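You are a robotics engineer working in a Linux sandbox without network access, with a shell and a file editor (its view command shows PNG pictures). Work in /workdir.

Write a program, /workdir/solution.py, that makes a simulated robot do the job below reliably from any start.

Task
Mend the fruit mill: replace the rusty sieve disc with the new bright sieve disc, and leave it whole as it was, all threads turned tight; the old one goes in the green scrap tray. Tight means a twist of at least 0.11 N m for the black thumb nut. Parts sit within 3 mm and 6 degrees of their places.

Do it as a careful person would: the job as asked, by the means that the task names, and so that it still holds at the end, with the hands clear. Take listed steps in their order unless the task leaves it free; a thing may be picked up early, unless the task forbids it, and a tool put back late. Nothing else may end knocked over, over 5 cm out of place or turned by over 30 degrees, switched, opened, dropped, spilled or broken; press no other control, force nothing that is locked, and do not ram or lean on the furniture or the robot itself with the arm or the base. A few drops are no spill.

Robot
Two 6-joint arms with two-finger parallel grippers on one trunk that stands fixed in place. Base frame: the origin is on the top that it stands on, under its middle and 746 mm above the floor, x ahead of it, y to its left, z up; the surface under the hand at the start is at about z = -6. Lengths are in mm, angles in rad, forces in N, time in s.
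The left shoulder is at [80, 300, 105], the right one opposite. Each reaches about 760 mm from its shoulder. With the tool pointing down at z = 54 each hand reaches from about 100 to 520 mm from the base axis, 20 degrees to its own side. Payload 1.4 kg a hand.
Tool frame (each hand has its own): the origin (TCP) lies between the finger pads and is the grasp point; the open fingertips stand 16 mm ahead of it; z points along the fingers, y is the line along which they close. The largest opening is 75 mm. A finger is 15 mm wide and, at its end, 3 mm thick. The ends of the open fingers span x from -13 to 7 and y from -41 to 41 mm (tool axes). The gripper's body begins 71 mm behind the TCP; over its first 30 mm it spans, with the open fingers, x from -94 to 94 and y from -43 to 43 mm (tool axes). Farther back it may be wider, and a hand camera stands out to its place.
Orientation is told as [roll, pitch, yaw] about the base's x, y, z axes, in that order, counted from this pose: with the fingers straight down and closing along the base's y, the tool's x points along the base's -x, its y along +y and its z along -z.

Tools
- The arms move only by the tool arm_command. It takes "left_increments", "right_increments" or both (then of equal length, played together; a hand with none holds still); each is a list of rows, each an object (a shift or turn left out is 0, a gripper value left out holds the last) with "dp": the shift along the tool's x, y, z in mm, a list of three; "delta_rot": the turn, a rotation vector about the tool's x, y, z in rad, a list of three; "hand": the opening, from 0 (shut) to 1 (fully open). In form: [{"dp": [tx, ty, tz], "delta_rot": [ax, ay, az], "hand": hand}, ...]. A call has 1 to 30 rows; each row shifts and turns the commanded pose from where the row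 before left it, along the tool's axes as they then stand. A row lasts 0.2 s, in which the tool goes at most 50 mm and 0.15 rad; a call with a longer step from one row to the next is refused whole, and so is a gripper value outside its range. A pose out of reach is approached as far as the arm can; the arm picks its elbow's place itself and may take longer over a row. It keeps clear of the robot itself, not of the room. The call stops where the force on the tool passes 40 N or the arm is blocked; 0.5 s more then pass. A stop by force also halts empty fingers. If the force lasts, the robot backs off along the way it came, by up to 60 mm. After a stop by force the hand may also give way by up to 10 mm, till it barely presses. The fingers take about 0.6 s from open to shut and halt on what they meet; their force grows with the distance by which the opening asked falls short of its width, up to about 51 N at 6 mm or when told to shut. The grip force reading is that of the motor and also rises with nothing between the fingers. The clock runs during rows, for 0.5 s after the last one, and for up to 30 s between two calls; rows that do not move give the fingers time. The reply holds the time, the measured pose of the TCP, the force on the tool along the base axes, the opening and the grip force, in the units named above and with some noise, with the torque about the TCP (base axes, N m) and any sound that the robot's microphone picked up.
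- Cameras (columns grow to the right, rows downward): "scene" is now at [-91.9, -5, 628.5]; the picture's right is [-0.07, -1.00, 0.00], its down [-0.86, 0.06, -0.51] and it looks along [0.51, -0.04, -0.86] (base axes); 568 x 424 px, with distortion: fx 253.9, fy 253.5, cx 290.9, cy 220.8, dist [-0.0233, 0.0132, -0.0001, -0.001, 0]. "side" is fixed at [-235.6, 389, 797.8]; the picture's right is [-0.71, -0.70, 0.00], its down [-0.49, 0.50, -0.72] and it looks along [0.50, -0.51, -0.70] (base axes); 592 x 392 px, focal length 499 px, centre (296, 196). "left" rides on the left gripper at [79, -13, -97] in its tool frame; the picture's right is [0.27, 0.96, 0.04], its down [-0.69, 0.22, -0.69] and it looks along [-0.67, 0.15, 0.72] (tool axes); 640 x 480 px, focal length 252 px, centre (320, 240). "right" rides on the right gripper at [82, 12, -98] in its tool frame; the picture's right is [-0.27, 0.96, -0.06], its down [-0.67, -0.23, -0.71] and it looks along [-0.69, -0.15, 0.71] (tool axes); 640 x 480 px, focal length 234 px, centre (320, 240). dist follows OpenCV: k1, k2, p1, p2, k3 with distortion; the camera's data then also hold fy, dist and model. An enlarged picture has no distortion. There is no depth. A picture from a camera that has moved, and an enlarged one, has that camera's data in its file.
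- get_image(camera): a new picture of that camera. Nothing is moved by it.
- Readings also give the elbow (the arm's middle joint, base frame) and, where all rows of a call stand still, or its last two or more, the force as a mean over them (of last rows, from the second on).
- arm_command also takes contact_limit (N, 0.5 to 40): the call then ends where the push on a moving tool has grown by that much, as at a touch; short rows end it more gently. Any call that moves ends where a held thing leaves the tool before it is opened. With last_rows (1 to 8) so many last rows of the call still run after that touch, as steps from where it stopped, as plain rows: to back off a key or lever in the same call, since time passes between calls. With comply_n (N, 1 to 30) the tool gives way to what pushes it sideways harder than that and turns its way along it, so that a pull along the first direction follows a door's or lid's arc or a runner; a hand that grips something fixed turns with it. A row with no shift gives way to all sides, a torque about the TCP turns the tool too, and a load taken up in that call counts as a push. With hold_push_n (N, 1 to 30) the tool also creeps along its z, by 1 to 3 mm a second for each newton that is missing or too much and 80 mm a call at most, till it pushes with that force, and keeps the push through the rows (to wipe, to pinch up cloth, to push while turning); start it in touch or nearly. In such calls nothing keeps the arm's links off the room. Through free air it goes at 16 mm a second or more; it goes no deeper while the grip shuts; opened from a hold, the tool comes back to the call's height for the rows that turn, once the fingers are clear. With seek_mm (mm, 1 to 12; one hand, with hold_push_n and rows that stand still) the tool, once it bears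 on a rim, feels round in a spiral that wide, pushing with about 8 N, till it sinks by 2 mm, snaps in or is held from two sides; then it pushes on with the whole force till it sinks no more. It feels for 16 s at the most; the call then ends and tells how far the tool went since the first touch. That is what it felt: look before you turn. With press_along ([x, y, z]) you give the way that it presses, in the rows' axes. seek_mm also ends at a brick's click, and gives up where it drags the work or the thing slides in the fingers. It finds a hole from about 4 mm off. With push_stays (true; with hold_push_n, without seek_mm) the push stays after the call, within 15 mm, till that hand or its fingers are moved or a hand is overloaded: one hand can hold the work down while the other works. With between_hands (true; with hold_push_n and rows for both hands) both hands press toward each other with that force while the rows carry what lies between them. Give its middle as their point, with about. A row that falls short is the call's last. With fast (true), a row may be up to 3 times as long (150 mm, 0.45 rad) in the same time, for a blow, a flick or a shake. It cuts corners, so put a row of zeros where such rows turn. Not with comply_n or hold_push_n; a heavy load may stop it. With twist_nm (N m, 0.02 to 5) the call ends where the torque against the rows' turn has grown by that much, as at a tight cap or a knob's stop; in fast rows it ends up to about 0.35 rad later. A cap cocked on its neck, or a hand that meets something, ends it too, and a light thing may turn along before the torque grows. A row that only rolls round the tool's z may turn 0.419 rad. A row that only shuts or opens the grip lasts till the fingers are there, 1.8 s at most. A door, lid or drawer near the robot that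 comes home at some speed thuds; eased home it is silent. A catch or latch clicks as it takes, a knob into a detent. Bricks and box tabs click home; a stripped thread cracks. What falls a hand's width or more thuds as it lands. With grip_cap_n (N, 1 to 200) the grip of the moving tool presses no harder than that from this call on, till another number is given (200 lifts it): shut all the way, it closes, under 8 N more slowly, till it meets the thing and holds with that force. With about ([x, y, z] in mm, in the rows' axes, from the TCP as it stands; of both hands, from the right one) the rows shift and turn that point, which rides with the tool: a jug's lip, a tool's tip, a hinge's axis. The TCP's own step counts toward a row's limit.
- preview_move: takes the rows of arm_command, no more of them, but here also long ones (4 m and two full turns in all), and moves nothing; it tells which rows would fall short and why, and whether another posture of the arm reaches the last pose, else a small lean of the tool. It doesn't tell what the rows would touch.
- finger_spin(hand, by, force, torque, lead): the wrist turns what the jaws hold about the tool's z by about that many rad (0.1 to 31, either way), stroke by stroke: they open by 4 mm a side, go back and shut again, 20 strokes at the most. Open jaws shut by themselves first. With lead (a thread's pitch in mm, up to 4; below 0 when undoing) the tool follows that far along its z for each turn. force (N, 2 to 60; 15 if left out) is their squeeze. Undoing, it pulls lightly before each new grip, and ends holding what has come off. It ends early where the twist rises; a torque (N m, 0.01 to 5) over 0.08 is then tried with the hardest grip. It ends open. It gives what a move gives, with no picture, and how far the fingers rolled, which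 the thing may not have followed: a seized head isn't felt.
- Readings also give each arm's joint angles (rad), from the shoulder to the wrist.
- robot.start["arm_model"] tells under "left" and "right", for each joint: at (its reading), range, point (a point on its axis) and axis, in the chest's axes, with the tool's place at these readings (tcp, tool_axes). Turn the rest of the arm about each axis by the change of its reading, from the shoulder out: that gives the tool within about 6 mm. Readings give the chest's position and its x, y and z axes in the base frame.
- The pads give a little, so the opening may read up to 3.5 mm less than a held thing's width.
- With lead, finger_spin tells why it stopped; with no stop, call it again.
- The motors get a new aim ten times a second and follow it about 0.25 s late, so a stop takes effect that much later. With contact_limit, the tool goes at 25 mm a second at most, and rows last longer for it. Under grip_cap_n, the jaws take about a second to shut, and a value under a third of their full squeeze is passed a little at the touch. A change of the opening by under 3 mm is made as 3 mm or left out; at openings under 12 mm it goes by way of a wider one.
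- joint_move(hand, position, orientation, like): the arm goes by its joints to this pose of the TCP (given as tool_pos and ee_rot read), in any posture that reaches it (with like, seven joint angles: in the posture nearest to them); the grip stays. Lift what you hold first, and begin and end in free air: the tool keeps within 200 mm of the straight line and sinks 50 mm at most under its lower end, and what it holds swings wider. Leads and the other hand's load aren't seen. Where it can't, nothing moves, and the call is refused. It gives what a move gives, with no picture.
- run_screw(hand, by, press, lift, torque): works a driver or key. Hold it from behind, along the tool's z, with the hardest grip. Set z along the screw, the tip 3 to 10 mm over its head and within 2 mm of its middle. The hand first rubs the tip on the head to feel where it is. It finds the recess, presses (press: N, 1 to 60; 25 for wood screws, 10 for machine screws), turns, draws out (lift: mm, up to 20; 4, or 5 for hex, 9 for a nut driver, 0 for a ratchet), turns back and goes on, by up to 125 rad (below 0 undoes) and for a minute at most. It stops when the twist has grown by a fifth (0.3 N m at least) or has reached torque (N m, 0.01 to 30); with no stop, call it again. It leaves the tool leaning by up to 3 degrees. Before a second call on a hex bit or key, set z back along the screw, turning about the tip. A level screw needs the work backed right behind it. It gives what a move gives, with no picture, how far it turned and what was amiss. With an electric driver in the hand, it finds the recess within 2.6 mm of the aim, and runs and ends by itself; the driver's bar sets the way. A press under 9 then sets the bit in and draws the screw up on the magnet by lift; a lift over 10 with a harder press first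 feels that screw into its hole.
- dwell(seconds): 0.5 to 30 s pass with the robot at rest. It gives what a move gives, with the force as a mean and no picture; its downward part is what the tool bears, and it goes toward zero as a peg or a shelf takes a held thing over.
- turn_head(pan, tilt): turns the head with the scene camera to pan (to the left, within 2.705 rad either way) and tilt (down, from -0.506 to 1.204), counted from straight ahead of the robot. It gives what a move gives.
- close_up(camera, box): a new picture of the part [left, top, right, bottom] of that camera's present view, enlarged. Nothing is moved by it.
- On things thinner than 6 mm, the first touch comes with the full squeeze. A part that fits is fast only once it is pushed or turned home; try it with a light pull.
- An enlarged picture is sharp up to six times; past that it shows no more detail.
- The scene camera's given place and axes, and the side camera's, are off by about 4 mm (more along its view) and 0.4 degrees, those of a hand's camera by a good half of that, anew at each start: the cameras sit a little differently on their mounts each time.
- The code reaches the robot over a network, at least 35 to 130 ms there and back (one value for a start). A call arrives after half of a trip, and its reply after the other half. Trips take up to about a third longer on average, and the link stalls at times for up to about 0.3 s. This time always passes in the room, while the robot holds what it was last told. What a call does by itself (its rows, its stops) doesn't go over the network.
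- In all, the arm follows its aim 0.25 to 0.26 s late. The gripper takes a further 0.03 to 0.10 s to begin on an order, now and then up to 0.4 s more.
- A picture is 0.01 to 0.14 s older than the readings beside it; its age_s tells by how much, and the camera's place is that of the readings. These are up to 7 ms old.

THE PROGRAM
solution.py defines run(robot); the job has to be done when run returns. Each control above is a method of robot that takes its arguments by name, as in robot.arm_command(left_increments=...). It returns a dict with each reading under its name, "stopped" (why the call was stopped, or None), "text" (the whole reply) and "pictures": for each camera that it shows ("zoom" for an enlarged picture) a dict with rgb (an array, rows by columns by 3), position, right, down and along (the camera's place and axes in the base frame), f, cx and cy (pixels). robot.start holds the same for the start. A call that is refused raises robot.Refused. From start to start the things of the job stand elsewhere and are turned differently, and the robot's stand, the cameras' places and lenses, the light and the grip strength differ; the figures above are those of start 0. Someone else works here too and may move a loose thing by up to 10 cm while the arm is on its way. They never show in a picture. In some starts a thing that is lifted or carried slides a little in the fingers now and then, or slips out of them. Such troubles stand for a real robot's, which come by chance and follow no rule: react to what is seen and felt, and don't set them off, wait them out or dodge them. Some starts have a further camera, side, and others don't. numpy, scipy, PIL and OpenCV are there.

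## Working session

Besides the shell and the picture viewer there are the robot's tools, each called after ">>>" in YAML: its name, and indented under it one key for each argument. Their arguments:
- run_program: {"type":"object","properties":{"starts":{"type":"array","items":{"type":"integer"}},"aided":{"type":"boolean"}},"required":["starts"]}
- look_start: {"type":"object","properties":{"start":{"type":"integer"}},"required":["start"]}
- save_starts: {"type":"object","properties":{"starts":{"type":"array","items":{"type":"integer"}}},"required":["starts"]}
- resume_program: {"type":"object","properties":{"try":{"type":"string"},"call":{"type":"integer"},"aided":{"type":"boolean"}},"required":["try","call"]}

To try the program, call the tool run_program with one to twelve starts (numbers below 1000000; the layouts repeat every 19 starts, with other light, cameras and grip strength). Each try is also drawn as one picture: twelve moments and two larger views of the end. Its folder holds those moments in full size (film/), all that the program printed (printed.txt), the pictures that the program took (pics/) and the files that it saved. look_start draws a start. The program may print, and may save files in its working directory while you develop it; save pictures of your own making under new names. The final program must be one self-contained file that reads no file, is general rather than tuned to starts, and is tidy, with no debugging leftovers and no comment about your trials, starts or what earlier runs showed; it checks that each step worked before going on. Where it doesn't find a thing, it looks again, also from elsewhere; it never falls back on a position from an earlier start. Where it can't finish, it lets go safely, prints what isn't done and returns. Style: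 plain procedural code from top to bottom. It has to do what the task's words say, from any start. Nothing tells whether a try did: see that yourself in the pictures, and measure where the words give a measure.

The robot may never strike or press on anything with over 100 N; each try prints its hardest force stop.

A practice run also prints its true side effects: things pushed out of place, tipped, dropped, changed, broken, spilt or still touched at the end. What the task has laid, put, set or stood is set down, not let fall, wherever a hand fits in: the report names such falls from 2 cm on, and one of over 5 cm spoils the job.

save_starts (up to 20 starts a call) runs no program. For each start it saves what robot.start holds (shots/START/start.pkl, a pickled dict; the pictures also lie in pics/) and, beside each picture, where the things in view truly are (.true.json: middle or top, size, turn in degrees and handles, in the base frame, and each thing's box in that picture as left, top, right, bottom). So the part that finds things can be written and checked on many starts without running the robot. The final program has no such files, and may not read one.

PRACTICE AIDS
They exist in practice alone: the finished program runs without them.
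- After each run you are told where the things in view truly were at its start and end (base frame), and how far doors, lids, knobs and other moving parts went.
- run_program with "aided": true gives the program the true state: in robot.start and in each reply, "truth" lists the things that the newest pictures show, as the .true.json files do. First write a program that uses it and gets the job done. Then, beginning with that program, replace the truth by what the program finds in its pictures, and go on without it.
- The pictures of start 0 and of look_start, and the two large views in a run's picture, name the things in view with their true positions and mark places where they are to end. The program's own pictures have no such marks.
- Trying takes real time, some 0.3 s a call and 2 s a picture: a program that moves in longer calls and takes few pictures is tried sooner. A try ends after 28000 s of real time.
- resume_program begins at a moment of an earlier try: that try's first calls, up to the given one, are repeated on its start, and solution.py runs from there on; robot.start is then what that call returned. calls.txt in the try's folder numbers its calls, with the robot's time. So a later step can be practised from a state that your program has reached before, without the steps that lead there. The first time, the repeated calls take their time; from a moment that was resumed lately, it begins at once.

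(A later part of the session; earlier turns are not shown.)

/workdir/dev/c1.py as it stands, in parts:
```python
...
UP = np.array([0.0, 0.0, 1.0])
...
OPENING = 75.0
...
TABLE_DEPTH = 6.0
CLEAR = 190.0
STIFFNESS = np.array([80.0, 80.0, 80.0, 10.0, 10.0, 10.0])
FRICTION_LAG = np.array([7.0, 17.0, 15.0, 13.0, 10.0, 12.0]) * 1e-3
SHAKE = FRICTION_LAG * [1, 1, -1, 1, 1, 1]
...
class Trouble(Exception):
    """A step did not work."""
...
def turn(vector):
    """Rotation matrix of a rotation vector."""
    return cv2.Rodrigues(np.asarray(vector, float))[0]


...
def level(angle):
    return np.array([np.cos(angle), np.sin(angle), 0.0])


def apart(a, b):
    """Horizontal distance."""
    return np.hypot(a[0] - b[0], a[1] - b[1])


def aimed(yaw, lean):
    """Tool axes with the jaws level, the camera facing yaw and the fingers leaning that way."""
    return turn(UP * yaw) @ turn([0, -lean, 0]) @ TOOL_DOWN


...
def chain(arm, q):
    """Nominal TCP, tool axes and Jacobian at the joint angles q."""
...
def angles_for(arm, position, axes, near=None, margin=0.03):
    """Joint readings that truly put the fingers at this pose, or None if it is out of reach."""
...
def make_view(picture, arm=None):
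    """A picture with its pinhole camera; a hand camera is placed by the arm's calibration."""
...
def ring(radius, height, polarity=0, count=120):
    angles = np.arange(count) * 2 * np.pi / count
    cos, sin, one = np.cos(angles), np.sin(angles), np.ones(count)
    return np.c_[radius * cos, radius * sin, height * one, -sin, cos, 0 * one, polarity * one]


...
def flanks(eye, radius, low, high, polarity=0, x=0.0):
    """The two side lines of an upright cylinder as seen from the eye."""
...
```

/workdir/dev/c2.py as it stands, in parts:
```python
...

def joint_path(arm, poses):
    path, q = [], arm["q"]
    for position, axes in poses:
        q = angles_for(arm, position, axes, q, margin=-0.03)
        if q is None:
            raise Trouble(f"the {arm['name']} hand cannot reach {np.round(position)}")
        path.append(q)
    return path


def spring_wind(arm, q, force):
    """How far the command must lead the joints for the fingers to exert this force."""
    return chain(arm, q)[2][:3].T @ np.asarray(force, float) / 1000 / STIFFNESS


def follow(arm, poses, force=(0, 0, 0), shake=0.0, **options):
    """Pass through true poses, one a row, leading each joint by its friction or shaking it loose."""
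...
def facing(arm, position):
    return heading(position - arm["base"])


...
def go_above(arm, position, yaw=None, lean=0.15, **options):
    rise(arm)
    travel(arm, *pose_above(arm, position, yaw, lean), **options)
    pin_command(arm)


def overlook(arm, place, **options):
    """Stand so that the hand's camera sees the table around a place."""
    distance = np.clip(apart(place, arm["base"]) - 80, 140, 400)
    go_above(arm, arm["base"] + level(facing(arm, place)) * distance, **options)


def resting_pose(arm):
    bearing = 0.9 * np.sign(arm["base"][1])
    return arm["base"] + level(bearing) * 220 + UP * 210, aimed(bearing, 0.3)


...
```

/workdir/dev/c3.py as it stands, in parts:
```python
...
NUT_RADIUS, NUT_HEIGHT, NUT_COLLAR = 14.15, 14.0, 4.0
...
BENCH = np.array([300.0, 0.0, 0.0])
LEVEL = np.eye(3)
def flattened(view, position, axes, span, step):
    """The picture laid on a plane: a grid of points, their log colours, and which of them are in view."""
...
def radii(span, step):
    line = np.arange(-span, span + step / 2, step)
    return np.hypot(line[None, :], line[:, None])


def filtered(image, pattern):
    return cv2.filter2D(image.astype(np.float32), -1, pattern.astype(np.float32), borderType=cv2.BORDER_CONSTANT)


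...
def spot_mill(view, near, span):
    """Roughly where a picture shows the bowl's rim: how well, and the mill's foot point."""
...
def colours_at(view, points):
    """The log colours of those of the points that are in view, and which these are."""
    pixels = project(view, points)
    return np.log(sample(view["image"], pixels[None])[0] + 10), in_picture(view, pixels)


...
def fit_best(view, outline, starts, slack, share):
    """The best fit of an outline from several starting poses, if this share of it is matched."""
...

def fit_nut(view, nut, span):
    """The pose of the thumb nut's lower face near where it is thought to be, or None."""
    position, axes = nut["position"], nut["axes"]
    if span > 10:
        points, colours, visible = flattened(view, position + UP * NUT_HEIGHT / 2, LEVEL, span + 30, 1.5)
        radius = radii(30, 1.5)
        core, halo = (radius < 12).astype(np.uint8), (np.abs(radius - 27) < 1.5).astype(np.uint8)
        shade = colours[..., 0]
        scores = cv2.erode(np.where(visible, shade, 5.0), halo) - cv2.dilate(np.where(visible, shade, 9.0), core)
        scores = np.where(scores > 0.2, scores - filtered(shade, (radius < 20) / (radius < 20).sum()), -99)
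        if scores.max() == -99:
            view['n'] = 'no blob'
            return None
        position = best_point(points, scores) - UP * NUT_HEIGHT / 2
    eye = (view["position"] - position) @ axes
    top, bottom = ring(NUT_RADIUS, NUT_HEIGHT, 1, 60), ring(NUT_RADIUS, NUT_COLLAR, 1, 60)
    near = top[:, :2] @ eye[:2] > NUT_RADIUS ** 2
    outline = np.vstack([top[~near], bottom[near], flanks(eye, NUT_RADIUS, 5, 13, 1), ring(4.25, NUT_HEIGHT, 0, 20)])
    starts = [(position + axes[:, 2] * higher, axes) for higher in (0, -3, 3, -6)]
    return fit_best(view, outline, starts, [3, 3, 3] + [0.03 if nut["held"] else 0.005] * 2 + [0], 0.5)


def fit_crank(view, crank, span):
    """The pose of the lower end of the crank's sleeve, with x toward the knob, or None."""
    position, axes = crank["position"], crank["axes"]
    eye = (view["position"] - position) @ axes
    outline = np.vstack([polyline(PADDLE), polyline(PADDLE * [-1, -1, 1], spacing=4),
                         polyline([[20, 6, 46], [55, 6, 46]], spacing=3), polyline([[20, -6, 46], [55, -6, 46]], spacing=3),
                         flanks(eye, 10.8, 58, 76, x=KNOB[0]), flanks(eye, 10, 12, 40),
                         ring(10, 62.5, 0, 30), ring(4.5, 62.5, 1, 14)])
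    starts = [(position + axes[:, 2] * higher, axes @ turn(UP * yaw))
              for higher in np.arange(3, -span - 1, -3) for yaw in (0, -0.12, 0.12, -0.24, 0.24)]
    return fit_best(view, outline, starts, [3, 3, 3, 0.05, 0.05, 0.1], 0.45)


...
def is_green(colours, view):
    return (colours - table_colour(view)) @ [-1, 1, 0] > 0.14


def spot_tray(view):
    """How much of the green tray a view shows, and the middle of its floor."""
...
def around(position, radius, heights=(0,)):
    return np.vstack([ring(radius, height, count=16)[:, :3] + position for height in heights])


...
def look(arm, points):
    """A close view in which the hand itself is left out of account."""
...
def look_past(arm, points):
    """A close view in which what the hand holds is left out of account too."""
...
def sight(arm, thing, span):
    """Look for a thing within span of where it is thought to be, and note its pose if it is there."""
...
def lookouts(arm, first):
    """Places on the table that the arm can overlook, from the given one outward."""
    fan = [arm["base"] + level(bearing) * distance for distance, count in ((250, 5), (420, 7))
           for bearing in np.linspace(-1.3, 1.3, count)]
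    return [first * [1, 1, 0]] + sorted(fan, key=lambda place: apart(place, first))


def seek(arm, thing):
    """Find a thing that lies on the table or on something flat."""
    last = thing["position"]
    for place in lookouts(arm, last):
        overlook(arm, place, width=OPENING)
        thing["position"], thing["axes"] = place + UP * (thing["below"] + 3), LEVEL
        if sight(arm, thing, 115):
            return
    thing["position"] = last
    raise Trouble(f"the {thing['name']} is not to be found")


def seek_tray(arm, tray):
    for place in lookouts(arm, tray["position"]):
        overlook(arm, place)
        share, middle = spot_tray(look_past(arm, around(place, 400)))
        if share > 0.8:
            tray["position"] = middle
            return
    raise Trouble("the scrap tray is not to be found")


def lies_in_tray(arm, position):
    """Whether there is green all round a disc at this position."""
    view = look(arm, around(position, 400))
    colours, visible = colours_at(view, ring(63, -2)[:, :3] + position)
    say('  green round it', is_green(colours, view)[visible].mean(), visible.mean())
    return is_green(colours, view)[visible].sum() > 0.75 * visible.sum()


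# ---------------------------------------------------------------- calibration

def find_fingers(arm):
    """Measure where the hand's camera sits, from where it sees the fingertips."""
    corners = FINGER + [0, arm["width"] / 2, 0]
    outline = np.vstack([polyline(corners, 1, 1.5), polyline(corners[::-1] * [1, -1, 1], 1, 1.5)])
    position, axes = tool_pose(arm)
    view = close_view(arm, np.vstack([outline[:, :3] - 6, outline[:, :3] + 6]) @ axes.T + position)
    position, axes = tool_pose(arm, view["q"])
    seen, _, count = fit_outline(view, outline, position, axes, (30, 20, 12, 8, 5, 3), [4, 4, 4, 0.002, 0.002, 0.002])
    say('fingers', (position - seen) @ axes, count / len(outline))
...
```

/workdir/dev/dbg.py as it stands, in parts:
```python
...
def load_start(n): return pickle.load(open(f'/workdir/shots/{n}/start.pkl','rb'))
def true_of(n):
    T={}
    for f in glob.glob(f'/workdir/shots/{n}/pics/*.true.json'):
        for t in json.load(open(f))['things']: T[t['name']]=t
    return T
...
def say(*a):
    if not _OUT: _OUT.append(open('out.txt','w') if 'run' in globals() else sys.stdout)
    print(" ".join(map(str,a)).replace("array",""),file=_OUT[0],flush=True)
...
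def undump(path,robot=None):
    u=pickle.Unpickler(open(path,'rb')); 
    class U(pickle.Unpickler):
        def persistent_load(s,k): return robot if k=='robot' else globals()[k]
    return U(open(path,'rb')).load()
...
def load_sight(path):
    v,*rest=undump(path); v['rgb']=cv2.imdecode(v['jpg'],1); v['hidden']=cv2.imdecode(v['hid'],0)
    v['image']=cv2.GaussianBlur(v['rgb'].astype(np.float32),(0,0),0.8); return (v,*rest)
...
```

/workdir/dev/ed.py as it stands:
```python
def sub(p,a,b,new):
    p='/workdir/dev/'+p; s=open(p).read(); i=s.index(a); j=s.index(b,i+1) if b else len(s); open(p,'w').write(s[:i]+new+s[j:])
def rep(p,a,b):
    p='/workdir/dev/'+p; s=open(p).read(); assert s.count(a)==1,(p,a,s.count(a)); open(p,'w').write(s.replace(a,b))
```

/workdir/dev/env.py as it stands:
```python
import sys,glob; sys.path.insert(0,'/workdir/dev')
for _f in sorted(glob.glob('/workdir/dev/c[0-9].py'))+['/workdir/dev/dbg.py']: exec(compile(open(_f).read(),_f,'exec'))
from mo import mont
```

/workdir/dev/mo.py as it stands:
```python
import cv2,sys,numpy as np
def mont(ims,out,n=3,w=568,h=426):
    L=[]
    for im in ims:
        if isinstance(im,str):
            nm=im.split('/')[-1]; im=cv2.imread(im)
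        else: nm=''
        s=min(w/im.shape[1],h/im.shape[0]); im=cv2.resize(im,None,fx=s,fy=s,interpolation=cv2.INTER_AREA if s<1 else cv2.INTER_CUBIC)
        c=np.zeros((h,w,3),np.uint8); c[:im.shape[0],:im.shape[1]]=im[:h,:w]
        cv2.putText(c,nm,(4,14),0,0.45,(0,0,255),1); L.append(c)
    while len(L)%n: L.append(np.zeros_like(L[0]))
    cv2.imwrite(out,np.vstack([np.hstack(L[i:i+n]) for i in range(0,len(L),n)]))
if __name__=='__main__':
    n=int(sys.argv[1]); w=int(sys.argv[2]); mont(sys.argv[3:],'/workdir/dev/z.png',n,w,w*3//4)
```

```bash
cd /workdir; for s in 6 8; do echo "#### $s"; grep screwed runs/019_start$s/out.txt | cut -c1-200 | sed 's/  */ /g' | tail -14; done; echo; grep -A32 "== s_newdisc" runs/019_start8/out.txt | cut -c1-200 | sed 's/  */ /g'; echo; grep -A26 "== s_nuton" runs/019_start4/out.txt | cut -c1-160 | sed 's/  */ /g'
```

```text
#### 6
 screwed 37.0 t969.6 p[318.54 31.49 123.39] lag[ 1 0 -7 1 -2 -14] F[1.4, -2.1, 0.0] T[0.13, 0.06, 0.07] w26.9 g21.5 115.0 [-2.0, -34.0, -34.0]
 screwed 37.25 t971.2 p[318.73 31.69 123.11] lag[ 1 -3 -5 2 -3 -14] F[1.0, -2.0, 0.2] T[0.09, 0.04, 0.12] w26.9 g21.7 115.0 [-15.0, -34.0, -34.0]
 screwed 37.5 t972.8 p[318.92 32.13 122.94] lag[ 0 0 -8 5 -6 -14] F[0.6, 0.6, -0.3] T[0.11, 0.04, 0.06] w26.6 g22.1 115.0 [-28.0, -34.0, -34.0]
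 screwed 37.75 t974.3 p[319.69 32.88 122.85] lag[ 4 -1 -7 5 0 -12] F[-1.8, 1.7, -0.3] T[0.2, -0.11, 0.08] w26.6 g21.5 115.0 [-42.0, -34.0, -34.0]
 screwed 38.0 t975.8 p[319.89 33.27 123.17] lag[ 2 0 -6 5 -2 -20] F[-0.3, -1.4, 1.4] T[0.23, -0.11, 0.19] w26.6 g20.6 115.0 [-53.0, -34.0, -34.0]
 screwed 38.25 t977.4 p[320.14 33.43 122.99] lag[ 3 -2 -7 8 -2 -30] F[-3.4, 1.6, -1.0] T[0.05, -0.11, 0.23] w26.6 g21.4 115.0 [-65.0, -34.0, -34.0]
 screwed 38.5 t978.9 p[320.53 33.88 123.1 ] lag[ 5 -4 -3 6 -1 -41] F[-2.0, 0.2, 0.7] T[0.05, -0.04, 0.4] w26.9 g22.4 115.0 [-70.0, -34.0, -34.0]
 screwed 38.75 t980.5 p[320.6 31.92 123.02] lag[ 2 -3 -4 12 7 -31] F[-1.3, -0.4, -0.3] T[0.05, -0.15, 0.25] w27.2 g22.8 115.0 [-70.0, -34.0, -34.0]
 screwed 39.0 t982.7 p[319.82 30.19 122.86] lag[ 1 -2 -6 13 9 -35] F[-2.1, 0.9, -0.3] T[0.07, -0.19, 0.3] w26.2 g22.5 115.0 [-70.0, -34.0, -34.0]
 screwed 39.25 t1000.2 p[319.03 31.26 120.04] lag[ -1 -3 -3 -9 0 -40] F[0.6, -1.8, 0.2] T[0.03, 0.05, 0.31] w26.9 g23.3 115.0 [-70.0, -34.0, -34.0]
 screwed 39.5 t1001.8 p[320.56 31.67 120.15] lag[ 1 -4 2 -4 -10 -26] F[4.2, -4.7, 3.7] T[0.17, 0.01, 0.24] w26.9 g23.7 115.0 [-70.0, -34.0, -34.0]
 screwed 39.75 t1003.3 p[320.21 31.58 120.35] lag[ 1 -4 1 -7 -2 -33] F[2.3, -2.5, 0.0] T[0.19, 0.03, 0.28] w26.6 g21.3 115.0 [-73.0, -37.0, -37.0]
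 screwed 40.0 t1004.9 p[316.71 32.23 120.28] lag[ 1 -3 -1 -16 3 -39] F[0.1, -1.5, -0.2] T[0.2, 0.06, 0.35] w26.6 g21.0 115.0 [-82.0, -45.0, -46.0]
 screwed 40.25 t1006.5 p[315.19 32.35 120.31] lag[ 1 -5 1 -11 -2 -41] F[-0.3, -0.2, -0.4] T[0.16, 0.04, 0.32] w26.9 g23.6 115.0 [-88.0, -51.0, -52.0]
#### 8
 screwed 35.75 t947.8 p[322.85 -71.29 122.56] lag[-3 -6 0 3 -7 7] F[-0.8, -1.1, 0.3] T[-0.03, -0.01, 0.06] w26.6 g20.6 112.0 [20.0, -59.0, -61.0]
 screwed 36.0 t949.4 p[322.8 -71.34 122.54] lag[-2 -3 -3 4 -5 8] F[0.6, -0.9, 0.8] T[-0.1, 0.0, 0.06] w26.6 g21.2 112.0 [6.0, -59.0, -61.0]
 screwed 36.25 t967.2 p[322.51 -71.06 121.58] lag[-1 -3 -5 5 -5 9] F[0.9, 1.0, -0.8] T[0.0, 0.21, 0.06] w27.0 g21.5 112.0 [-7.0, -59.0, -61.0]
 screwed 36.5 t968.8 p[322.68 -71.08 121.48] lag[ 0 -5 -2 1 -3 11] F[2.0, 0.4, 0.0] T[0.08, 0.01, 0.09] w27.0 g21.0 112.0 [-21.0, -59.0, -61.0]
 screwed 36.75 t970.3 p[322.97 -70.93 121.46] lag[ 2 -5 -2 1 2 15] F[1.3, -0.5, -0.2] T[-0.02, 0.05, 0.05] w27.0 g21.2 112.0 [-34.0, -59.0, -61.0]
 screwed 37.0 t971.9 p[323.28 -70.96 121.44] lag[-1 -5 -1 1 -4 10] F[1.3, -0.5, 0.2] T[0.1, -0.01, 0.1] w27.0 g21.3 112.0 [-48.0, -59.0, -61.0]
 screwed 37.25 t973.5 p[323.37 -70.98 121.42] lag[ 0 -4 -2 3 -1 11] F[-2.5, -2.6, 1.1] T[0.02, -0.04, 0.05] w27.0 g21.5 112.0 [-61.0, -59.0, -61.0]
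 screwed 37.5 t975.0 p[323.14 -70.75 121.39] lag[-1 -5 -2 2 -1 9] F[-2.1, -1.7, -0.1] T[0.07, -0.04, 0.07] w27.0 g21.0 112.0 [-75.0, -59.0, -61.0]
 screwed 37.75 t976.6 p[323.57 -71.22 121.27] lag[ 1 -4 -3 4 -1 18] F[-0.7, -1.2, 0.8] T[0.12, -0.05, 0.11] w27.0 g21.4 112.0 [-88.0, -59.0, -61.0]
 screwed 38.0 t978.1 p[323.67 -71.34 121.24] lag[-3 -3 -4 6 -3 27] F[1.1, 1.3, 1.5] T[-0.05, 0.0, 0.18] w27.0 g21.8 112.0 [-101.0, -59.0, -61.0]
 screwed 38.25 t979.7 p[323.46 -71.66 121.13] lag[-2 -4 -4 5 -2 28] F[-0.3, -1.5, 0.3] T[0.08, 0.01, 0.23] w27.0 g21.3 112.0 [-111.0, -59.0, -61.0]
 screwed 38.5 t981.8 p[324.85 -71.41 121.1 ] lag[-2 -2 -6 15 -6 33] F[-1.1, -2.4, 0.0] T[0.2, -0.03, 0.27] w26.6 g20.9 112.0 [-111.0, -59.0, -61.0]
 screwed 38.75 t983.3 p[321.81 -72.25 120.94] lag[-3 -3 -5 -1 3 36] F[-1.5, -2.8, 0.2] T[0.11, -0.11, 0.34] w26.6 g21.5 112.0 [-119.0, -68.0, -70.0]
 screwed 39.0 t984.9 p[318.19 -72.16 120.97] lag[-5 -2 -5 1 3 33] F[-2.7, -2.8, -0.2] T[0.11, 0.0, 0.34] w26.7 g22.8 112.0 [-128.0, -77.0, -79.0]

== s_newdisc 242 481.9
 sight#246 bright disc span115 (130, 136, 0) (([-0.25, 4.45, -1.24]), ([ 0.4, 0.1, -0. ]))
 sight#250 bright disc span40 (129, 137, 0) (([-0.98, 1.5 , 0.63]), ([0.1, 0.1, 0. ]))
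 settled 0 [ 1.29 0.29 -0.98] [ 1. -4. -5. 5. -0. -0.] -2
 sight#253 bright disc span12 (117, 127, 0) (([ 0.26, -0.01, 0.2 ]), ([ 0.1, -0. , -0. ]))
 settled 0 [ 0.61 -0.42 0.27] [ 1. -4. -4. 4. -2. -0.] -10
 sight#256 bright disc span5 (105, 112, 0) (([ 0.3 , -0.11, -0.17]), ([-0., 0., 0.]))
 shut bright disc t506.1 p[155.47 5.79 15.35] lag[ 2 -4 -4 4 1 0] F[1.0, 1.5, 0.3] T[-0.08, 0.04, 0.01] w19.8 g58.0
STOP stopped in row 5 (right hand): the held thing left the tool; the commanded pose is now the measured one ["right joints allow a turn about the tool's z of: [2.269, -1.92]", 'stopped in row 5 (righ
RETRY the right arm was stopped: stopped in row 5 (right hand): the held thing left the tool; the commanded pose is now the measured one [('nut', [165.0, -133.0, -2.0], -38.0, 0), ('crank', [212.0, 49
 sight#266 bright disc span115 (129, 136, 0) (([ 1.36, 1.34, -1.09]), ([ 0.3, 0.1, -0. ]))
 sight#270 bright disc span40 (129, 137, 0) (([-0.28, 1.28, 0.43]), ([0.2, 0.1, 0. ]))
 settled 1 [ 0.75 -0.19 0.5 ] [ 0. -4. -1. 1. -1. 1.] -3
 sight#274 bright disc span12 (118, 128, 0) (([ 0.11, -0.1 , 0.18]), ([ 0.1, -0. , -0. ]))
 settled 0 [0.68 0.51 0.47] [ 0. -4. -0. 1. -2. 1.] -5
 sight#277 bright disc span5 (106, 117, 0) (([-0.47, 0.43, -0.04]), ([-0., 0., 0.]))
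 shut bright disc t537.6 p[156.85 7.53 15.39] lag[ 2 -7 4 -3 0 3] F[0.2, 1.4, 0.8] T[0.03, 0.01, -0.01] w19.7 g58.7
 sight#283 bright disc span10 (106, 115, 0) (([ 0.63, -0.97, 0.09]), ([-0.1, 0. , 0. ]))
 held [1.88 0.01 8.38] 0.2 -0.004
 mill (105, 59) [ 0.44 -2.3 0.08]
 settled 0 [-1.04 0.79 -1.16] [-1. -4. -5. 1. -0. -2.] 11
 sight#287 bright disc span10 (106, 112, 0) (([-0.03, -0.53, -0.26]), ([ 0.1, 0.1, -0. ]))
 held [1.9 0.01 8.39] 0.2 -0.004
 mill (123, 74) [-1.04 1.26 0.2 ]
 settled 0 [ 0.16 0.09 -0.75] [-1. -4. -6. 3. -0. -2.] 15
 over post [('bright', [322.0, -69.0, 130.0], 110.0, 1), ('steel', [301.0, -32.0, 54.0], -59.0, 0)]
 lowered -18.8 [ -0.2 -0.09 -18.79]
 slid 94 [0.2 1.12 1.82]
 slid 71 [0.31 0.28 2.32]
 slid 48 [-0.02 0.34 4.88]
 down 6.0 [-0.58 0.57 4.91]
 down 12.0 [-0.14 0.71 10.68]
 seated 3.6815836255842243

== s_nuton 341 705.4
 sight#344 nut span115 (66, 90, 90) (([ 2.94, 2.76, -3.05]), ([ 0., -0., 0.]))
 sight#348 nut span40 (11, 90, 90) NONE
RETRY the nut is not where it was [('nut', [135.0, 58.0, 1.0], 177.0, 0), ('crank', [300.0, 8.0, 82.0], -117.0, 1), ('rusty', [289.0, -272.0, 7.0], 165.0, 0), (
 sight#355 nut span115 (58, 90, 90) (([ 1.2 , 0.26, -3.61]), ([0., 0., 0.]))
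 sight#359 nut span40 (11, 90, 90) NONE
RETRY the nut is not where it was [('nut', [135.0, 58.0, 1.0], 177.0, 0), ('crank', [300.0, 8.0, 82.0], -117.0, 1), ('rusty', [289.0, -272.0, 7.0], 165.0, 0), (
 sight#366 nut span115 (63, 90, 90) (([ 0.57, -0.95, -5.63]), ([ 0., -0., 0.]))
 sight#370 nut span40 (26, 90, 90) NONE
RETRY the nut is not where it was [('nut', [135.0, 58.0, 1.0], 177.0, 0), ('crank', [300.0, 8.0, 82.0], -117.0, 1), ('rusty', [289.0, -272.0, 7.0], 165.0, 0), (
 sight#377 nut span115 (58, 90, 90) (([-0.47, 1.62, -2.7 ]), ([0., 0., 0.]))
 sight#381 nut span40 (8, 90, 90) NONE
RETRY the nut is not where it was [('nut', [135.0, 58.0, 1.0], 177.0, 0), ('crank', [300.0, 8.0, 82.0], -117.0, 1), ('rusty', [289.0, -272.0, 7.0], 165.0, 0), (
 sight#388 nut span115 (19, 90, 90) NONE
 sight#391 nut span115 (51, 90, 90) (([ 7.91, -0.6 , -1.57]), ([0., 0., 0.]))
 sight#395 nut span40 (49, 90, 90) (([-1.53, -4.12, -1.41]), ([0., 0., 0.]))
 settled 1 [ 0.9 -0.76 0.33] [ 1. -4. -2. 2. -5. -1.] 2
 sight#399 nut span12 (64, 90, 90) (([-0.57, -0.04, 1.11]), ([-0., -0., 0.]))
 settled 0 [ 0.38 -0.01 -0.24] [ 1. -4. -2. 2. -5. -1.] 3
 sight#402 nut span5 (61, 90, 90) (([-0.44, -0.61, -0.03]), ([-0., 0., 0.]))
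 shut nut t788.0 p[133.66 54.63 8.79] lag[ 3 -7 0 1 -5 0] F[-0.6, -0.8, 1.0] T[0.04, -0.04, 0.0] w27.0 g21.5
 sight#408 nut span10 (63, 64, 90) (([1.04, 1.21, 0.07]), ([ 0.1, 0.1, -0. ]))
 held [1.33 0.19 7.6 ] 0.201 0.001
 mill (127, 85) [0.52 2.14 0.4 ]
 settled 0 [-0.78 -1.15 -0.23] [-1. -4. -3. 1. 1. 0.] 6
 sight#412 nut span10 (59, 64, 90) (([ 0.5 , -0.1 , 0.03]), ([-0.1, -0.1, 0. ]))
 held [1.21 0.15 7.7 ] 0.199 0.002
```

```bash
cd /workdir; nproc; cat dev/vs.py; python3 dev/vs.py 3 480 r runs/019_start4/s0344_nut.pkl runs/019_start4/s0348_nut.pkl runs/019_start4/s0370_nut.pkl runs/019_start4/s0388_nut.pkl runs/019_start4/s0395_nut.pkl runs/019_start4/s0399_nut.pkl
```

```text
2
exec(open('/workdir/dev/env.py').read())
def show(files,cols=4,w=400,refit=False,gamma=0.6):
    ims=[]
    for f in files:
        v,thing,span,seen,tp,width,mill=load_sight(f)
        if refit: v.pop('fit',None); seen=thing['fit'](v,thing,span)
        im=overlay(v,[v['fit']+(in_picture(v,drawn(v,*v['fit'])[0]),)] if 'fit' in v else [],gamma=gamma)
        if span>20 and 'fit' in v:
            c=project(v,v['fit'][1]+UP*7).astype(int); h=int(30*v['f']/np.linalg.norm(v['fit'][1]-v['position']))
            im=cv2.resize(cv2.getRectSubPix(im,(h*8//3,h*2),tuple(map(float,c))),(640,480))
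        cv2.putText(im,f"{f.split('/')[-2]} {f.split('/')[-1][:5]} {v.get('n')} {'-' if seen is None else np.round(seen[0]-thing['position'],1)}",(4,20),0,0.55,(0,255,255),2)
        ims.append(cv2.resize(im,(w,w*3//4),interpolation=cv2.INTER_AREA))
    ims+=[ims[0]*0]*(-len(ims)%cols)
    cv2.imwrite('/workdir/dev/z.png',np.vstack([np.hstack(ims[k:k+cols]) for k in range(0,len(ims),cols)]))
if __name__=='__main__': show(sys.argv[4:],int(sys.argv[1]),int(sys.argv[2]),sys.argv[3]=='r')
```

View /workdir/dev/z.png

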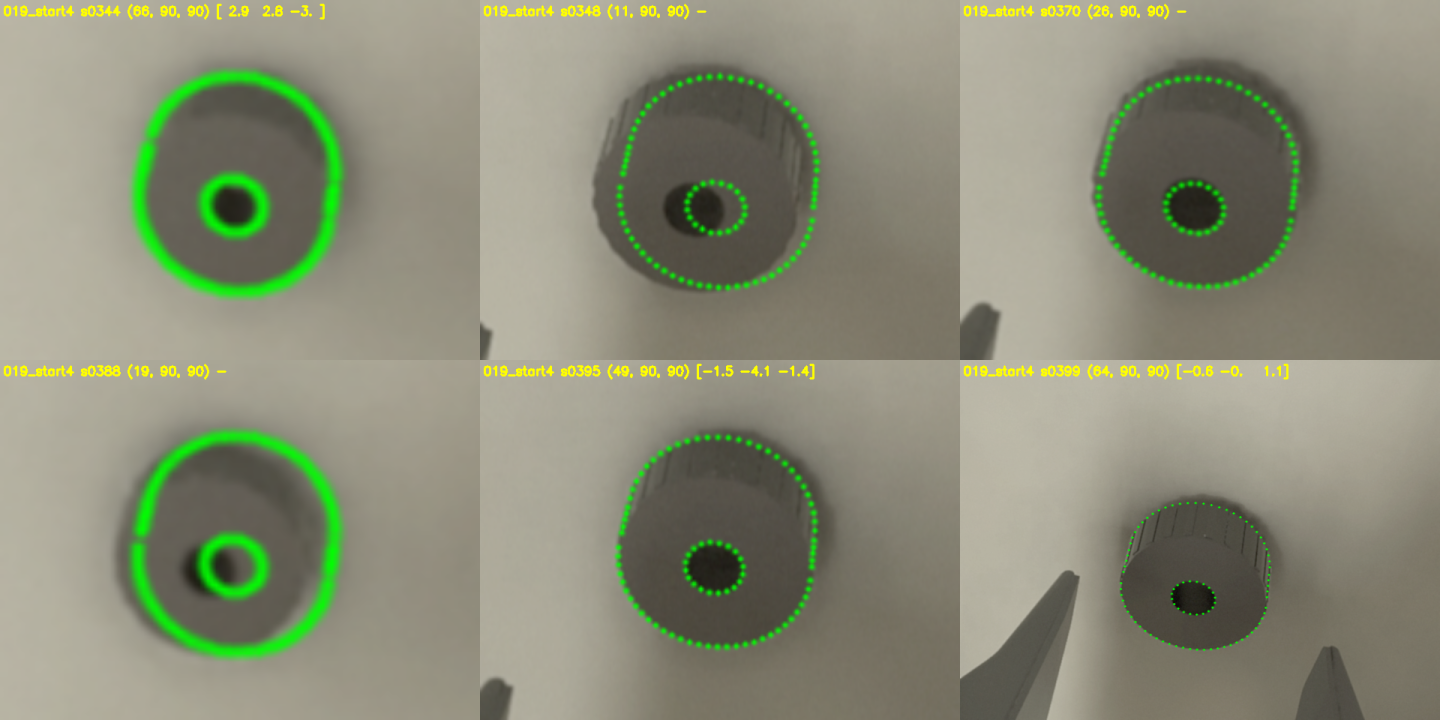

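```bash
cd /workdir; cat dev/ed.py dev/env.py dev/mk.sh; cat > dev/t17.py <<'E'
exec(open('/workdir/dev/env.py').read())
import time
res={}
for f in sorted(glob.glob(sys.argv[1])):
    v,thing,span,seen,tp,width,mill=load_sight(f); n0=v.get('n'); t=time.time()
    new=globals()[thing['fit'].__name__](v,thing,span); n=v.get('n')
    d=None if new is None or seen is None else np.linalg.norm(new[0]-seen[0])
    res.setdefault((span,thing['held'] is not None),[]).append(n[0]/n[1] if len(n)==3 else 0)
    if new is None or seen is None or d>0.7: print(f[5:],span,n0,n,None if new is None else new[0]-thing['position'],d and round(d,1),round(time.time()-t,2))
for k,x in res.items(): print(k,len(x),np.percentile(x,[0,10,50,100]))
E
python3 - <<'E'
exec(open('/workdir/dev/ed.py').read())
rep('c3.py','''    starts = [(position + axes[:, 2] * higher, axes) for higher in (0, -3, 3, -6)]
''','''    starts = [(position + axes[:, 2] * higher, axes) for higher in (0, -3, 3, -6)]
    starts += [(position + aside, axes) for aside in ring(4.0, 0, count=8)[:, :3]]
''')
E
python3 dev/t17.py 'runs/019_*/s*_nut.pkl'
```

```text
def sub(p,a,b,new):
    p='/workdir/dev/'+p; s=open(p).read(); i=s.index(a); j=s.index(b,i+1) if b else len(s); open(p,'w').write(s[:i]+new+s[j:])
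def rep(p,a,b):
    p='/workdir/dev/'+p; s=open(p).read(); assert s.count(a)==1,(p,a,s.count(a)); open(p,'w').write(s.replace(a,b))
import sys,glob; sys.path.insert(0,'/workdir/dev')
for _f in sorted(glob.glob('/workdir/dev/c[0-9].py'))+['/workdir/dev/dbg.py']: exec(compile(open(_f).read(),_f,'exec'))
from mo import mont
#!/bin/sh
cd /workdir; cat dev/c[0-9].py dev/dbg.py dev/steps.py dev/$1.py > solution.py; python3 -m py_compile solution.py && echo built
019_start4/s0348_nut.pkl 40 (11, 90, 90) (59, 90, 90) [-1.86 -2.89  0.9 ] None 0.07
019_start4/s0355_nut.pkl 115 (58, 90, 90) (63, 90, 90) [ 1.44 -0.28 -4.52] 1.1 0.07
019_start4/s0359_nut.pkl 40 (11, 90, 90) (60, 90, 90) [-3.26 -3.14  1.1 ] None 0.07
019_start4/s0370_nut.pkl 40 (26, 90, 90) (50, 90, 90) [-3.39 -2.55  2.77] None 0.07
019_start4/s0377_nut.pkl 115 (58, 90, 90) (66, 90, 90) [-0.31  1.03 -3.68] 1.2 0.07
019_start4/s0381_nut.pkl 40 (8, 90, 90) (57, 90, 90) [-3.15 -3.84  0.15] None 0.07
019_start4/s0388_nut.pkl 115 (19, 90, 90) (60, 90, 90) [ 0.2  -0.42 -3.6 ] None 0.07
019_start4/s0391_nut.pkl 115 (51, 90, 90) (62, 90, 90) [ 8.49 -2.31 -4.21] 3.2 0.07
(5, False) 10 [0.68 0.74 0.86 0.92]
(10, True) 20 [0.87 0.93 0.98 1.  ]
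(8, False) 6 [0.62 0.65 0.71 0.89]
(115, False) 9 [0.67 0.68 0.7  0.86]
(40, False) 8 [0.56 0.6  0.66 0.81]
(12, False) 4 [0.74 0.76 0.83 0.9 ]
```

```bash
cd /workdir; grep -h "   held" runs/01[6-9]_start[3481]/out.txt | sed 's/  */ /g' | awk '{printf "%s;", $0} END{print ""}' | sed 's/ held//g' | cut -c1-3000; cat > dev/t18.py <<'E'
exec(open('/workdir/dev/env.py').read())
S=undump('runs/019_start0/ck_s_unscrew.pkl'); a=S['holder']; m=S['mill']
print(a['limits'].T, a['base'], S['crank']['bearing'])
for lean in (0.56,0.6,0.64):
  for z in (90,130,150,160,165,170,180,190):
    q=angles_for(a,m['position']+UP*z,aimed(S['crank']['bearing'],lean)); print(lean,z,q, q is not None and np.linalg.svd(chain(a,q)[2]*np.array([1,1,1,200,200,200])[:,None])[1][-1].round(1))
E
python3 dev/t18.py
```

```text
 [1.7 0.13 7.21] 0.21 -0.014; [0.52 0.38 6.58] 0.178 -0.007; [-5.44 2.18 12.62] 0.256 0.006; [2.26 0.18 7.85] 0.21 -0.011; [0.55 0.16 7.72] 0.178 0.006; [0.47 0.18 7.83] 0.177 0.006; [ 8.35 0.15 36.78] 0.215 -0.001; [1.86 0.05 8.75] 0.372 -0.002; [1.87 0.03 8.73] 0.372 -0.002; [ 1.69 -0.01 8.44] 0.198 -0.003; [ 1.7 -0.01 8.45] 0.198 -0.003; [12.33 0.14 36.12] 0.304 -0.002; [12.36 0.17 36.05] 0.304 -0.004; [ 2.88 0.03 13.35] 0.208 -0.001; [2.74 0.07 9.03] 0.187 0.013; [2.54 0.13 9.32] 0.187 0.01; [ 9.12 -0.24 34.7 ] 0.241 0.007; [1.79 0.06 8.74] 0.37 -0.001; [1.79 0.05 8.75] 0.37 -0.001; [2.19 0.1 8.74] 0.197 -0.008; [2.2 0.08 8.75] 0.198 -0.006; [12.8 -0.03 34.31] 0.334 -0.001; [13.02 0.05 34.27] 0.341 -0.005; [1.33 0.19 7.6 ] 0.201 0.001; [1.21 0.15 7.7 ] 0.199 0.002; [2.45 0.1 7.97] 0.226 -0.008; [ 1.03 -0.25 8.32] 0.185 0.013; [ 1.05 -0.25 8.32] 0.186 0.015; [11.29 0.02 33.48] 0.368 -0.001; [ 5.15 -0.05 8.98] 0.376 0.001; [ 5.16 -0.05 8.97] 0.376 0.0; [ 5.22 -0.01 8.97] 0.371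 -0.004; [1.88 0.01 8.38] 0.2 -0.004; [1.9 0.01 8.39] 0.2 -0.004; [11.91 -0.05 33.24] 0.387 0.001; [12. -0.05 33.24] 0.389 -0.0; [ 2.47 -0.08 8.36] 0.202 -0.002; [ 2.34 -0.09 8.48] 0.199 -0.002;
[[-2.58 -1.54  0.03 -1.54  0.03 -2.06]
 [ 3.02  2.06  3.05  1.54  3.11  2.06]] [ 60.2 300.    0. ] -0.8726646259971649
0.56 90 [0.97 0.67 1.1  0.83 1.58 0.08] 50.2
0.56 130 [0.97 0.71 0.88 1.01 1.58 0.08] 39.5
0.56 150 [0.97 0.75 0.73 1.12 1.58 0.08] 30.9
0.56 160 [0.97 0.78 0.62 1.19 1.58 0.08] 24.8
0.56 165 [0.97 0.81 0.56 1.24 1.58 0.08] 20.8
0.56 170 [0.97 0.84 0.47 1.29 1.58 0.08] 15.4
0.56 180 None False
0.56 190 None False
0.6 90 [0.97 0.63 1.19 0.74 1.58 0.08] 54.4
0.6 130 [0.97 0.65 1.   0.92 1.58 0.08] 45.4
0.6 150 [0.97 0.67 0.87 1.02 1.58 0.08] 38.8
0.6 160 [0.97 0.69 0.79 1.07 1.58 0.08] 34.6
0.6 165 [0.97 0.71 0.75 1.1  1.58 0.08] 32.1
0.6 170 [0.97 0.72 0.7  1.14 1.58 0.08] 29.4
0.6 180 [0.97 0.76 0.58 1.21 1.58 0.08] 22.3
0.6 190 [0.97 0.85 0.38 1.33 1.58 0.08] 9.3
0.64 90 [0.97 0.58 1.27 0.66 1.59 0.08] 57.9
0.64 130 [0.97 0.59 1.1  0.83 1.59 0.08] 50.2
0.64 150 [0.97 0.61 0.99 0.92 1.59 0.08] 44.9
0.64 160 [0.97 0.63 0.92 0.97 1.59 0.08] 41.6
0.64 165 [0.97 0.64 0.89 1.   1.59 0.08] 39.7
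0.64 170 [0.97 0.65 0.85 1.02 1.59 0.08] 37.7
0.64 180 [0.97 0.67 0.77 1.08 1.59 0.08] 33.0
0.64 190 [0.97 0.71 0.66 1.15 1.59 0.08] 27.1
```

```bash
cd /workdir; cp -r dev dev_019; python3 - <<'E'
exec(open('/workdir/dev/ed.py').read())
sub('c2.py','def joint_path','def spring_wind','''def joint_path(arm, poses):
    """Joint angles for a series of poses. At the end of the reach the fingers lean outward as little as will do."""
    path = [arm["q"]]
    for position, axes in poses:
        outward = level(facing(arm, position) - np.pi / 2)
        for tilt in np.arange(0, 0.12 if arm["holds"] else 0.6, 0.01):
            q = angles_for(arm, position, turn(outward * tilt) @ axes, path[-1], margin=-0.03)
            if q is not None and q[2] > LEAST_ELBOW_BEND:
                break
        else:
            raise Trouble(f"the {arm['name']} hand cannot reach {np.round(position)}")
        path.append(q)
    return path[1:]


''')
rep('c1.py','CLEAR = 190.0\n','CLEAR = 190.0\nLEAST_ELBOW_BEND = 0.5\n')
sub('c2.py','def overlook','def resting_pose','''def overlook(arm, place, **options):
    """Stand so that the hand's camera sees the table around a place."""
    distance = np.clip(apart(place, arm["base"]) - (130 if arm["holds"] else 80), 140, 400)
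    go_above(arm, arm["base"] + level(facing(arm, place)) * distance, **options)


''')
sub('c3.py','def fit_nut','def fit_crank','''def dark_blobs(view, position, span):
    """The three likeliest places within span of a position at which something dark of the nut's size lies."""
    points, colours, visible = flattened(view, position + UP * NUT_HEIGHT / 2, LEVEL, span + 30, 1.5)
    radius = radii(30, 1.5)
    core, halo = (radius < 12).astype(np.uint8), (np.abs(radius - 27) < 1.5).astype(np.uint8)
    shade = colours[..., 0]
    contrast = cv2.erode(np.where(visible, shade, 5.0), halo) - cv2.dilate(np.where(visible, shade, 9.0), core)
    scores = np.where(contrast > 0.15, contrast - filtered(shade, (radius < 20) / (radius < 20).sum()), -99)
    peaks = (scores > -99) & (scores == cv2.dilate(scores, (radius < 20).astype(np.uint8)))
    return list(points[peaks][np.argsort(-scores[peaks])[:3]] - UP * NUT_HEIGHT / 2)


def fit_nut(view, nut, span):
    """The pose of the thumb nut's lower face near where it is thought to be, or None."""
    axes = nut["axes"]
    top, bottom = ring(NUT_RADIUS, NUT_HEIGHT, 1, 60), ring(NUT_RADIUS, NUT_COLLAR, 1, 60)
    for position in (dark_blobs(view, nut["position"], span) if span > 10 else []) + [nut["position"]]:
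        eye = (view["position"] - position) @ axes
        near = top[:, :2] @ eye[:2] > NUT_RADIUS ** 2
        outline = np.vstack([top[~near], bottom[near], flanks(eye, NUT_RADIUS, 5, 13, 1), ring(4.25, NUT_HEIGHT, 0, 20)])
        starts = [(position + axes[:, 2] * higher, axes) for higher in (0, -3, 3, -6)]
        starts += [(position + aside, axes) for aside in ring(4.0, 0, count=8)[:, :3]]
        pose = fit_best(view, outline, starts, [3, 3, 3] + [0.03 if nut["held"] else 0.005] * 2 + [0], 0.48)
        if pose is not None:
            return pose
    return None


''')
sub('c3.py','def seek(arm','# ---------------------------------------------------------------- calibration','''def seek(arm, thing):
    """Look for a thing that lies on the table or on something flat; tells whether it was found."""
    last = thing["position"]
    for place in lookouts(arm, last):
        overlook(arm, place, width=OPENING)
        thing["position"], thing["axes"] = place + UP * (thing["below"] + 3), LEVEL
        if sight(arm, thing, 115):
            thing["on_post"] = False
            return True
    thing["position"] = last
    return False


def seek_tray(arm, tray):
    """Look for the scrap tray; tells whether it was found."""
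    for place in lookouts(arm, tray["position"]):
        overlook(arm, place)
        share, middle = spot_tray(look_past(arm, around(place, 400)))
        if share > 0.75:
            tray["position"] = middle
            return True
    return False


def seek_mill(arm, mill):
    """Look for the mill; tells whether it was found."""
    for place in lookouts(arm, mill["position"]):
        overlook(arm, place)
        score, foot = spot_mill(look_past(arm, around(place, 400)), place, 160)
        say('seek mill', score, foot)
        if score > 0.4:
            mill["position"] = foot
            return True
    return False


def lies_in_tray(arm, position):
    """Whether there is green all round a disc at this position."""
    view = look(arm, around(position, 400))
    colours, visible = colours_at(view, ring(63, -2)[:, :3] + position)
    say('  green round it', is_green(colours, view)[visible].mean(), visible.mean())
    return is_green(colours, view)[visible].sum() > 0.65 * visible.sum()


''')
E
cat > dev/t18.py <<'E'
exec(open('/workdir/dev/env.py').read())
for n in range(39):
    st=load_start(n); T=true_of(n); v=make_view(st['pictures']['scene'])
    sc,p=spot_mill(v,BENCH,400); t=[x for k,x in T.items() if 'nut' in k][0]['centre']
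    h=[]
    for c in ('left','right'):
        s2,p2=spot_mill(make_view(st['pictures'][c]),np.array([400,300 if c=='left' else -300,0.]),160); h+=[round(s2,2),round(apart(p2,t))]
    b=[x['centre'][:2] for k,x in T.items() if 'bright' in k or 'tray' in k]
    print(n,round(sc,2),round(apart(p,t)),h,t[:2],b) if n<19 else print(n,round(sc,2),round(apart(p,t)),h)
E
python3 dev/t18.py
```

```text
0 0.68 7 [0.27, 619, 0.31, 5] [355.0, -144.0] [[217.0, 179.0], [436.0, -374.0]]
1 0.86 11 [0.33, 546, 0.33, 511] [243.0, 7.0] [[304.0, 334.0], [419.0, -267.0]]
2 0.88 5 [0.29, 457, 0.29, 395] [275.0, -49.0] [[302.0, 263.0], [268.0, -355.0]]
3 0.89 10 [0.32, 501, 0.37, 401] [260.0, 38.0] [[367.0, 302.0], [271.0, -271.0]]
4 0.88 4 [0.3, 504, 0.35, 427] [306.0, 19.0] [[357.0, 316.0], [290.0, -263.0]]
5 0.88 1 [0.29, 542, 0.32, 373] [307.0, -30.0] [[323.0, 295.0], [380.0, -329.0]]
6 0.88 9 [0.3, 293, 0.34, 364] [324.0, 42.0] [[239.0, 374.0], [327.0, -235.0]]
7 0.89 3 [0.28, 456, 0.35, 331] [258.0, -38.0] [[239.0, 298.0], [339.0, -247.0]]
8 0.89 4 [0.27, 555, 0.31, 371] [322.0, -68.0] [[287.0, 275.0], [403.0, -275.0]]
9 0.87 4 [0.28, 492, 0.32, 484] [242.0, 48.0] [[219.0, 403.0], [334.0, -231.0]]
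10 0.89 14 [0.29, 354, 0.34, 328] [304.0, -8.0] [[342.0, 329.0], [362.0, -238.0]]
11 0.9 5 [0.27, 556, 0.27, 535] [185.0, -17.0] [[351.0, 310.0], [234.0, -337.0]]
12 0.88 11 [0.27, 471, 0.3, 431] [236.0, -27.0] [[256.0, 337.0], [248.0, -295.0]]
13 0.87 8 [0.33, 391, 0.34, 430] [254.0, -27.0] [[378.0, 317.0], [307.0, -290.0]]
14 0.9 9 [0.28, 564, 0.33, 396] [205.0, -26.0] [[328.0, 350.0], [291.0, -229.0]]
15 0.86 11 [0.35, 524, 0.29, 273] [351.0, -56.0] [[288.0, 321.0], [398.0, -328.0]]
16 0.88 3 [0.27, 564, 0.31, 310] [329.0, -33.0] [[346.0, 327.0], [300.0, -306.0]]
17 0.88 13 [0.28, 513, 0.42, 453] [292.0, 42.0] [[443.0, 285.0], [300.0, -267.0]]
18 0.89 11 [0.29, 365, 0.32, 445] [315.0, -29.0] [[303.0, 320.0], [372.0, -292.0]]
19 0.72 4 [0.28, 627, 0.37, 7]
20 0.88 4 [0.28, 561, 0.28, 504]
21 0.89 5 [0.28, 409, 0.29, 398]
22 0.89 4 [0.29, 467, 0.39, 406]
23 0.88 5 [0.32, 456, 0.27, 429]
24 0.87 4 [0.28, 574, 0.3, 383]
25 0.89 8 [0.3, 294, 0.3, 345]
26 0.87 8 [0.29, 464, 0.38, 320]
27 0.88 8 [0.24, 565, 0.39, 295]
28 0.89 6 [0.31, 453, 0.34, 474]
29 0.82 7 [0.29, 349, 0.35, 326]
30 0.9 3 [0.29, 432, 0.3, 451]
31 0.88 15 [0.4, 560, 0.32, 380]
32 0.88 4 [0.27, 397, 0.35, 413]
33 0.89 10 [0.25, 546, 0.34, 388]
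34 0.87 4 [0.29, 373, 0.31, 416]
35 0.91 10 [0.28, 546, 0.33, 381]
36 0.83 8 [0.25, 308, 0.35, 446]
37 0.87 9 [0.3, 287, 0.36, 441]
38 0.7 9 [0.4, 602, 0.35, 5]
```

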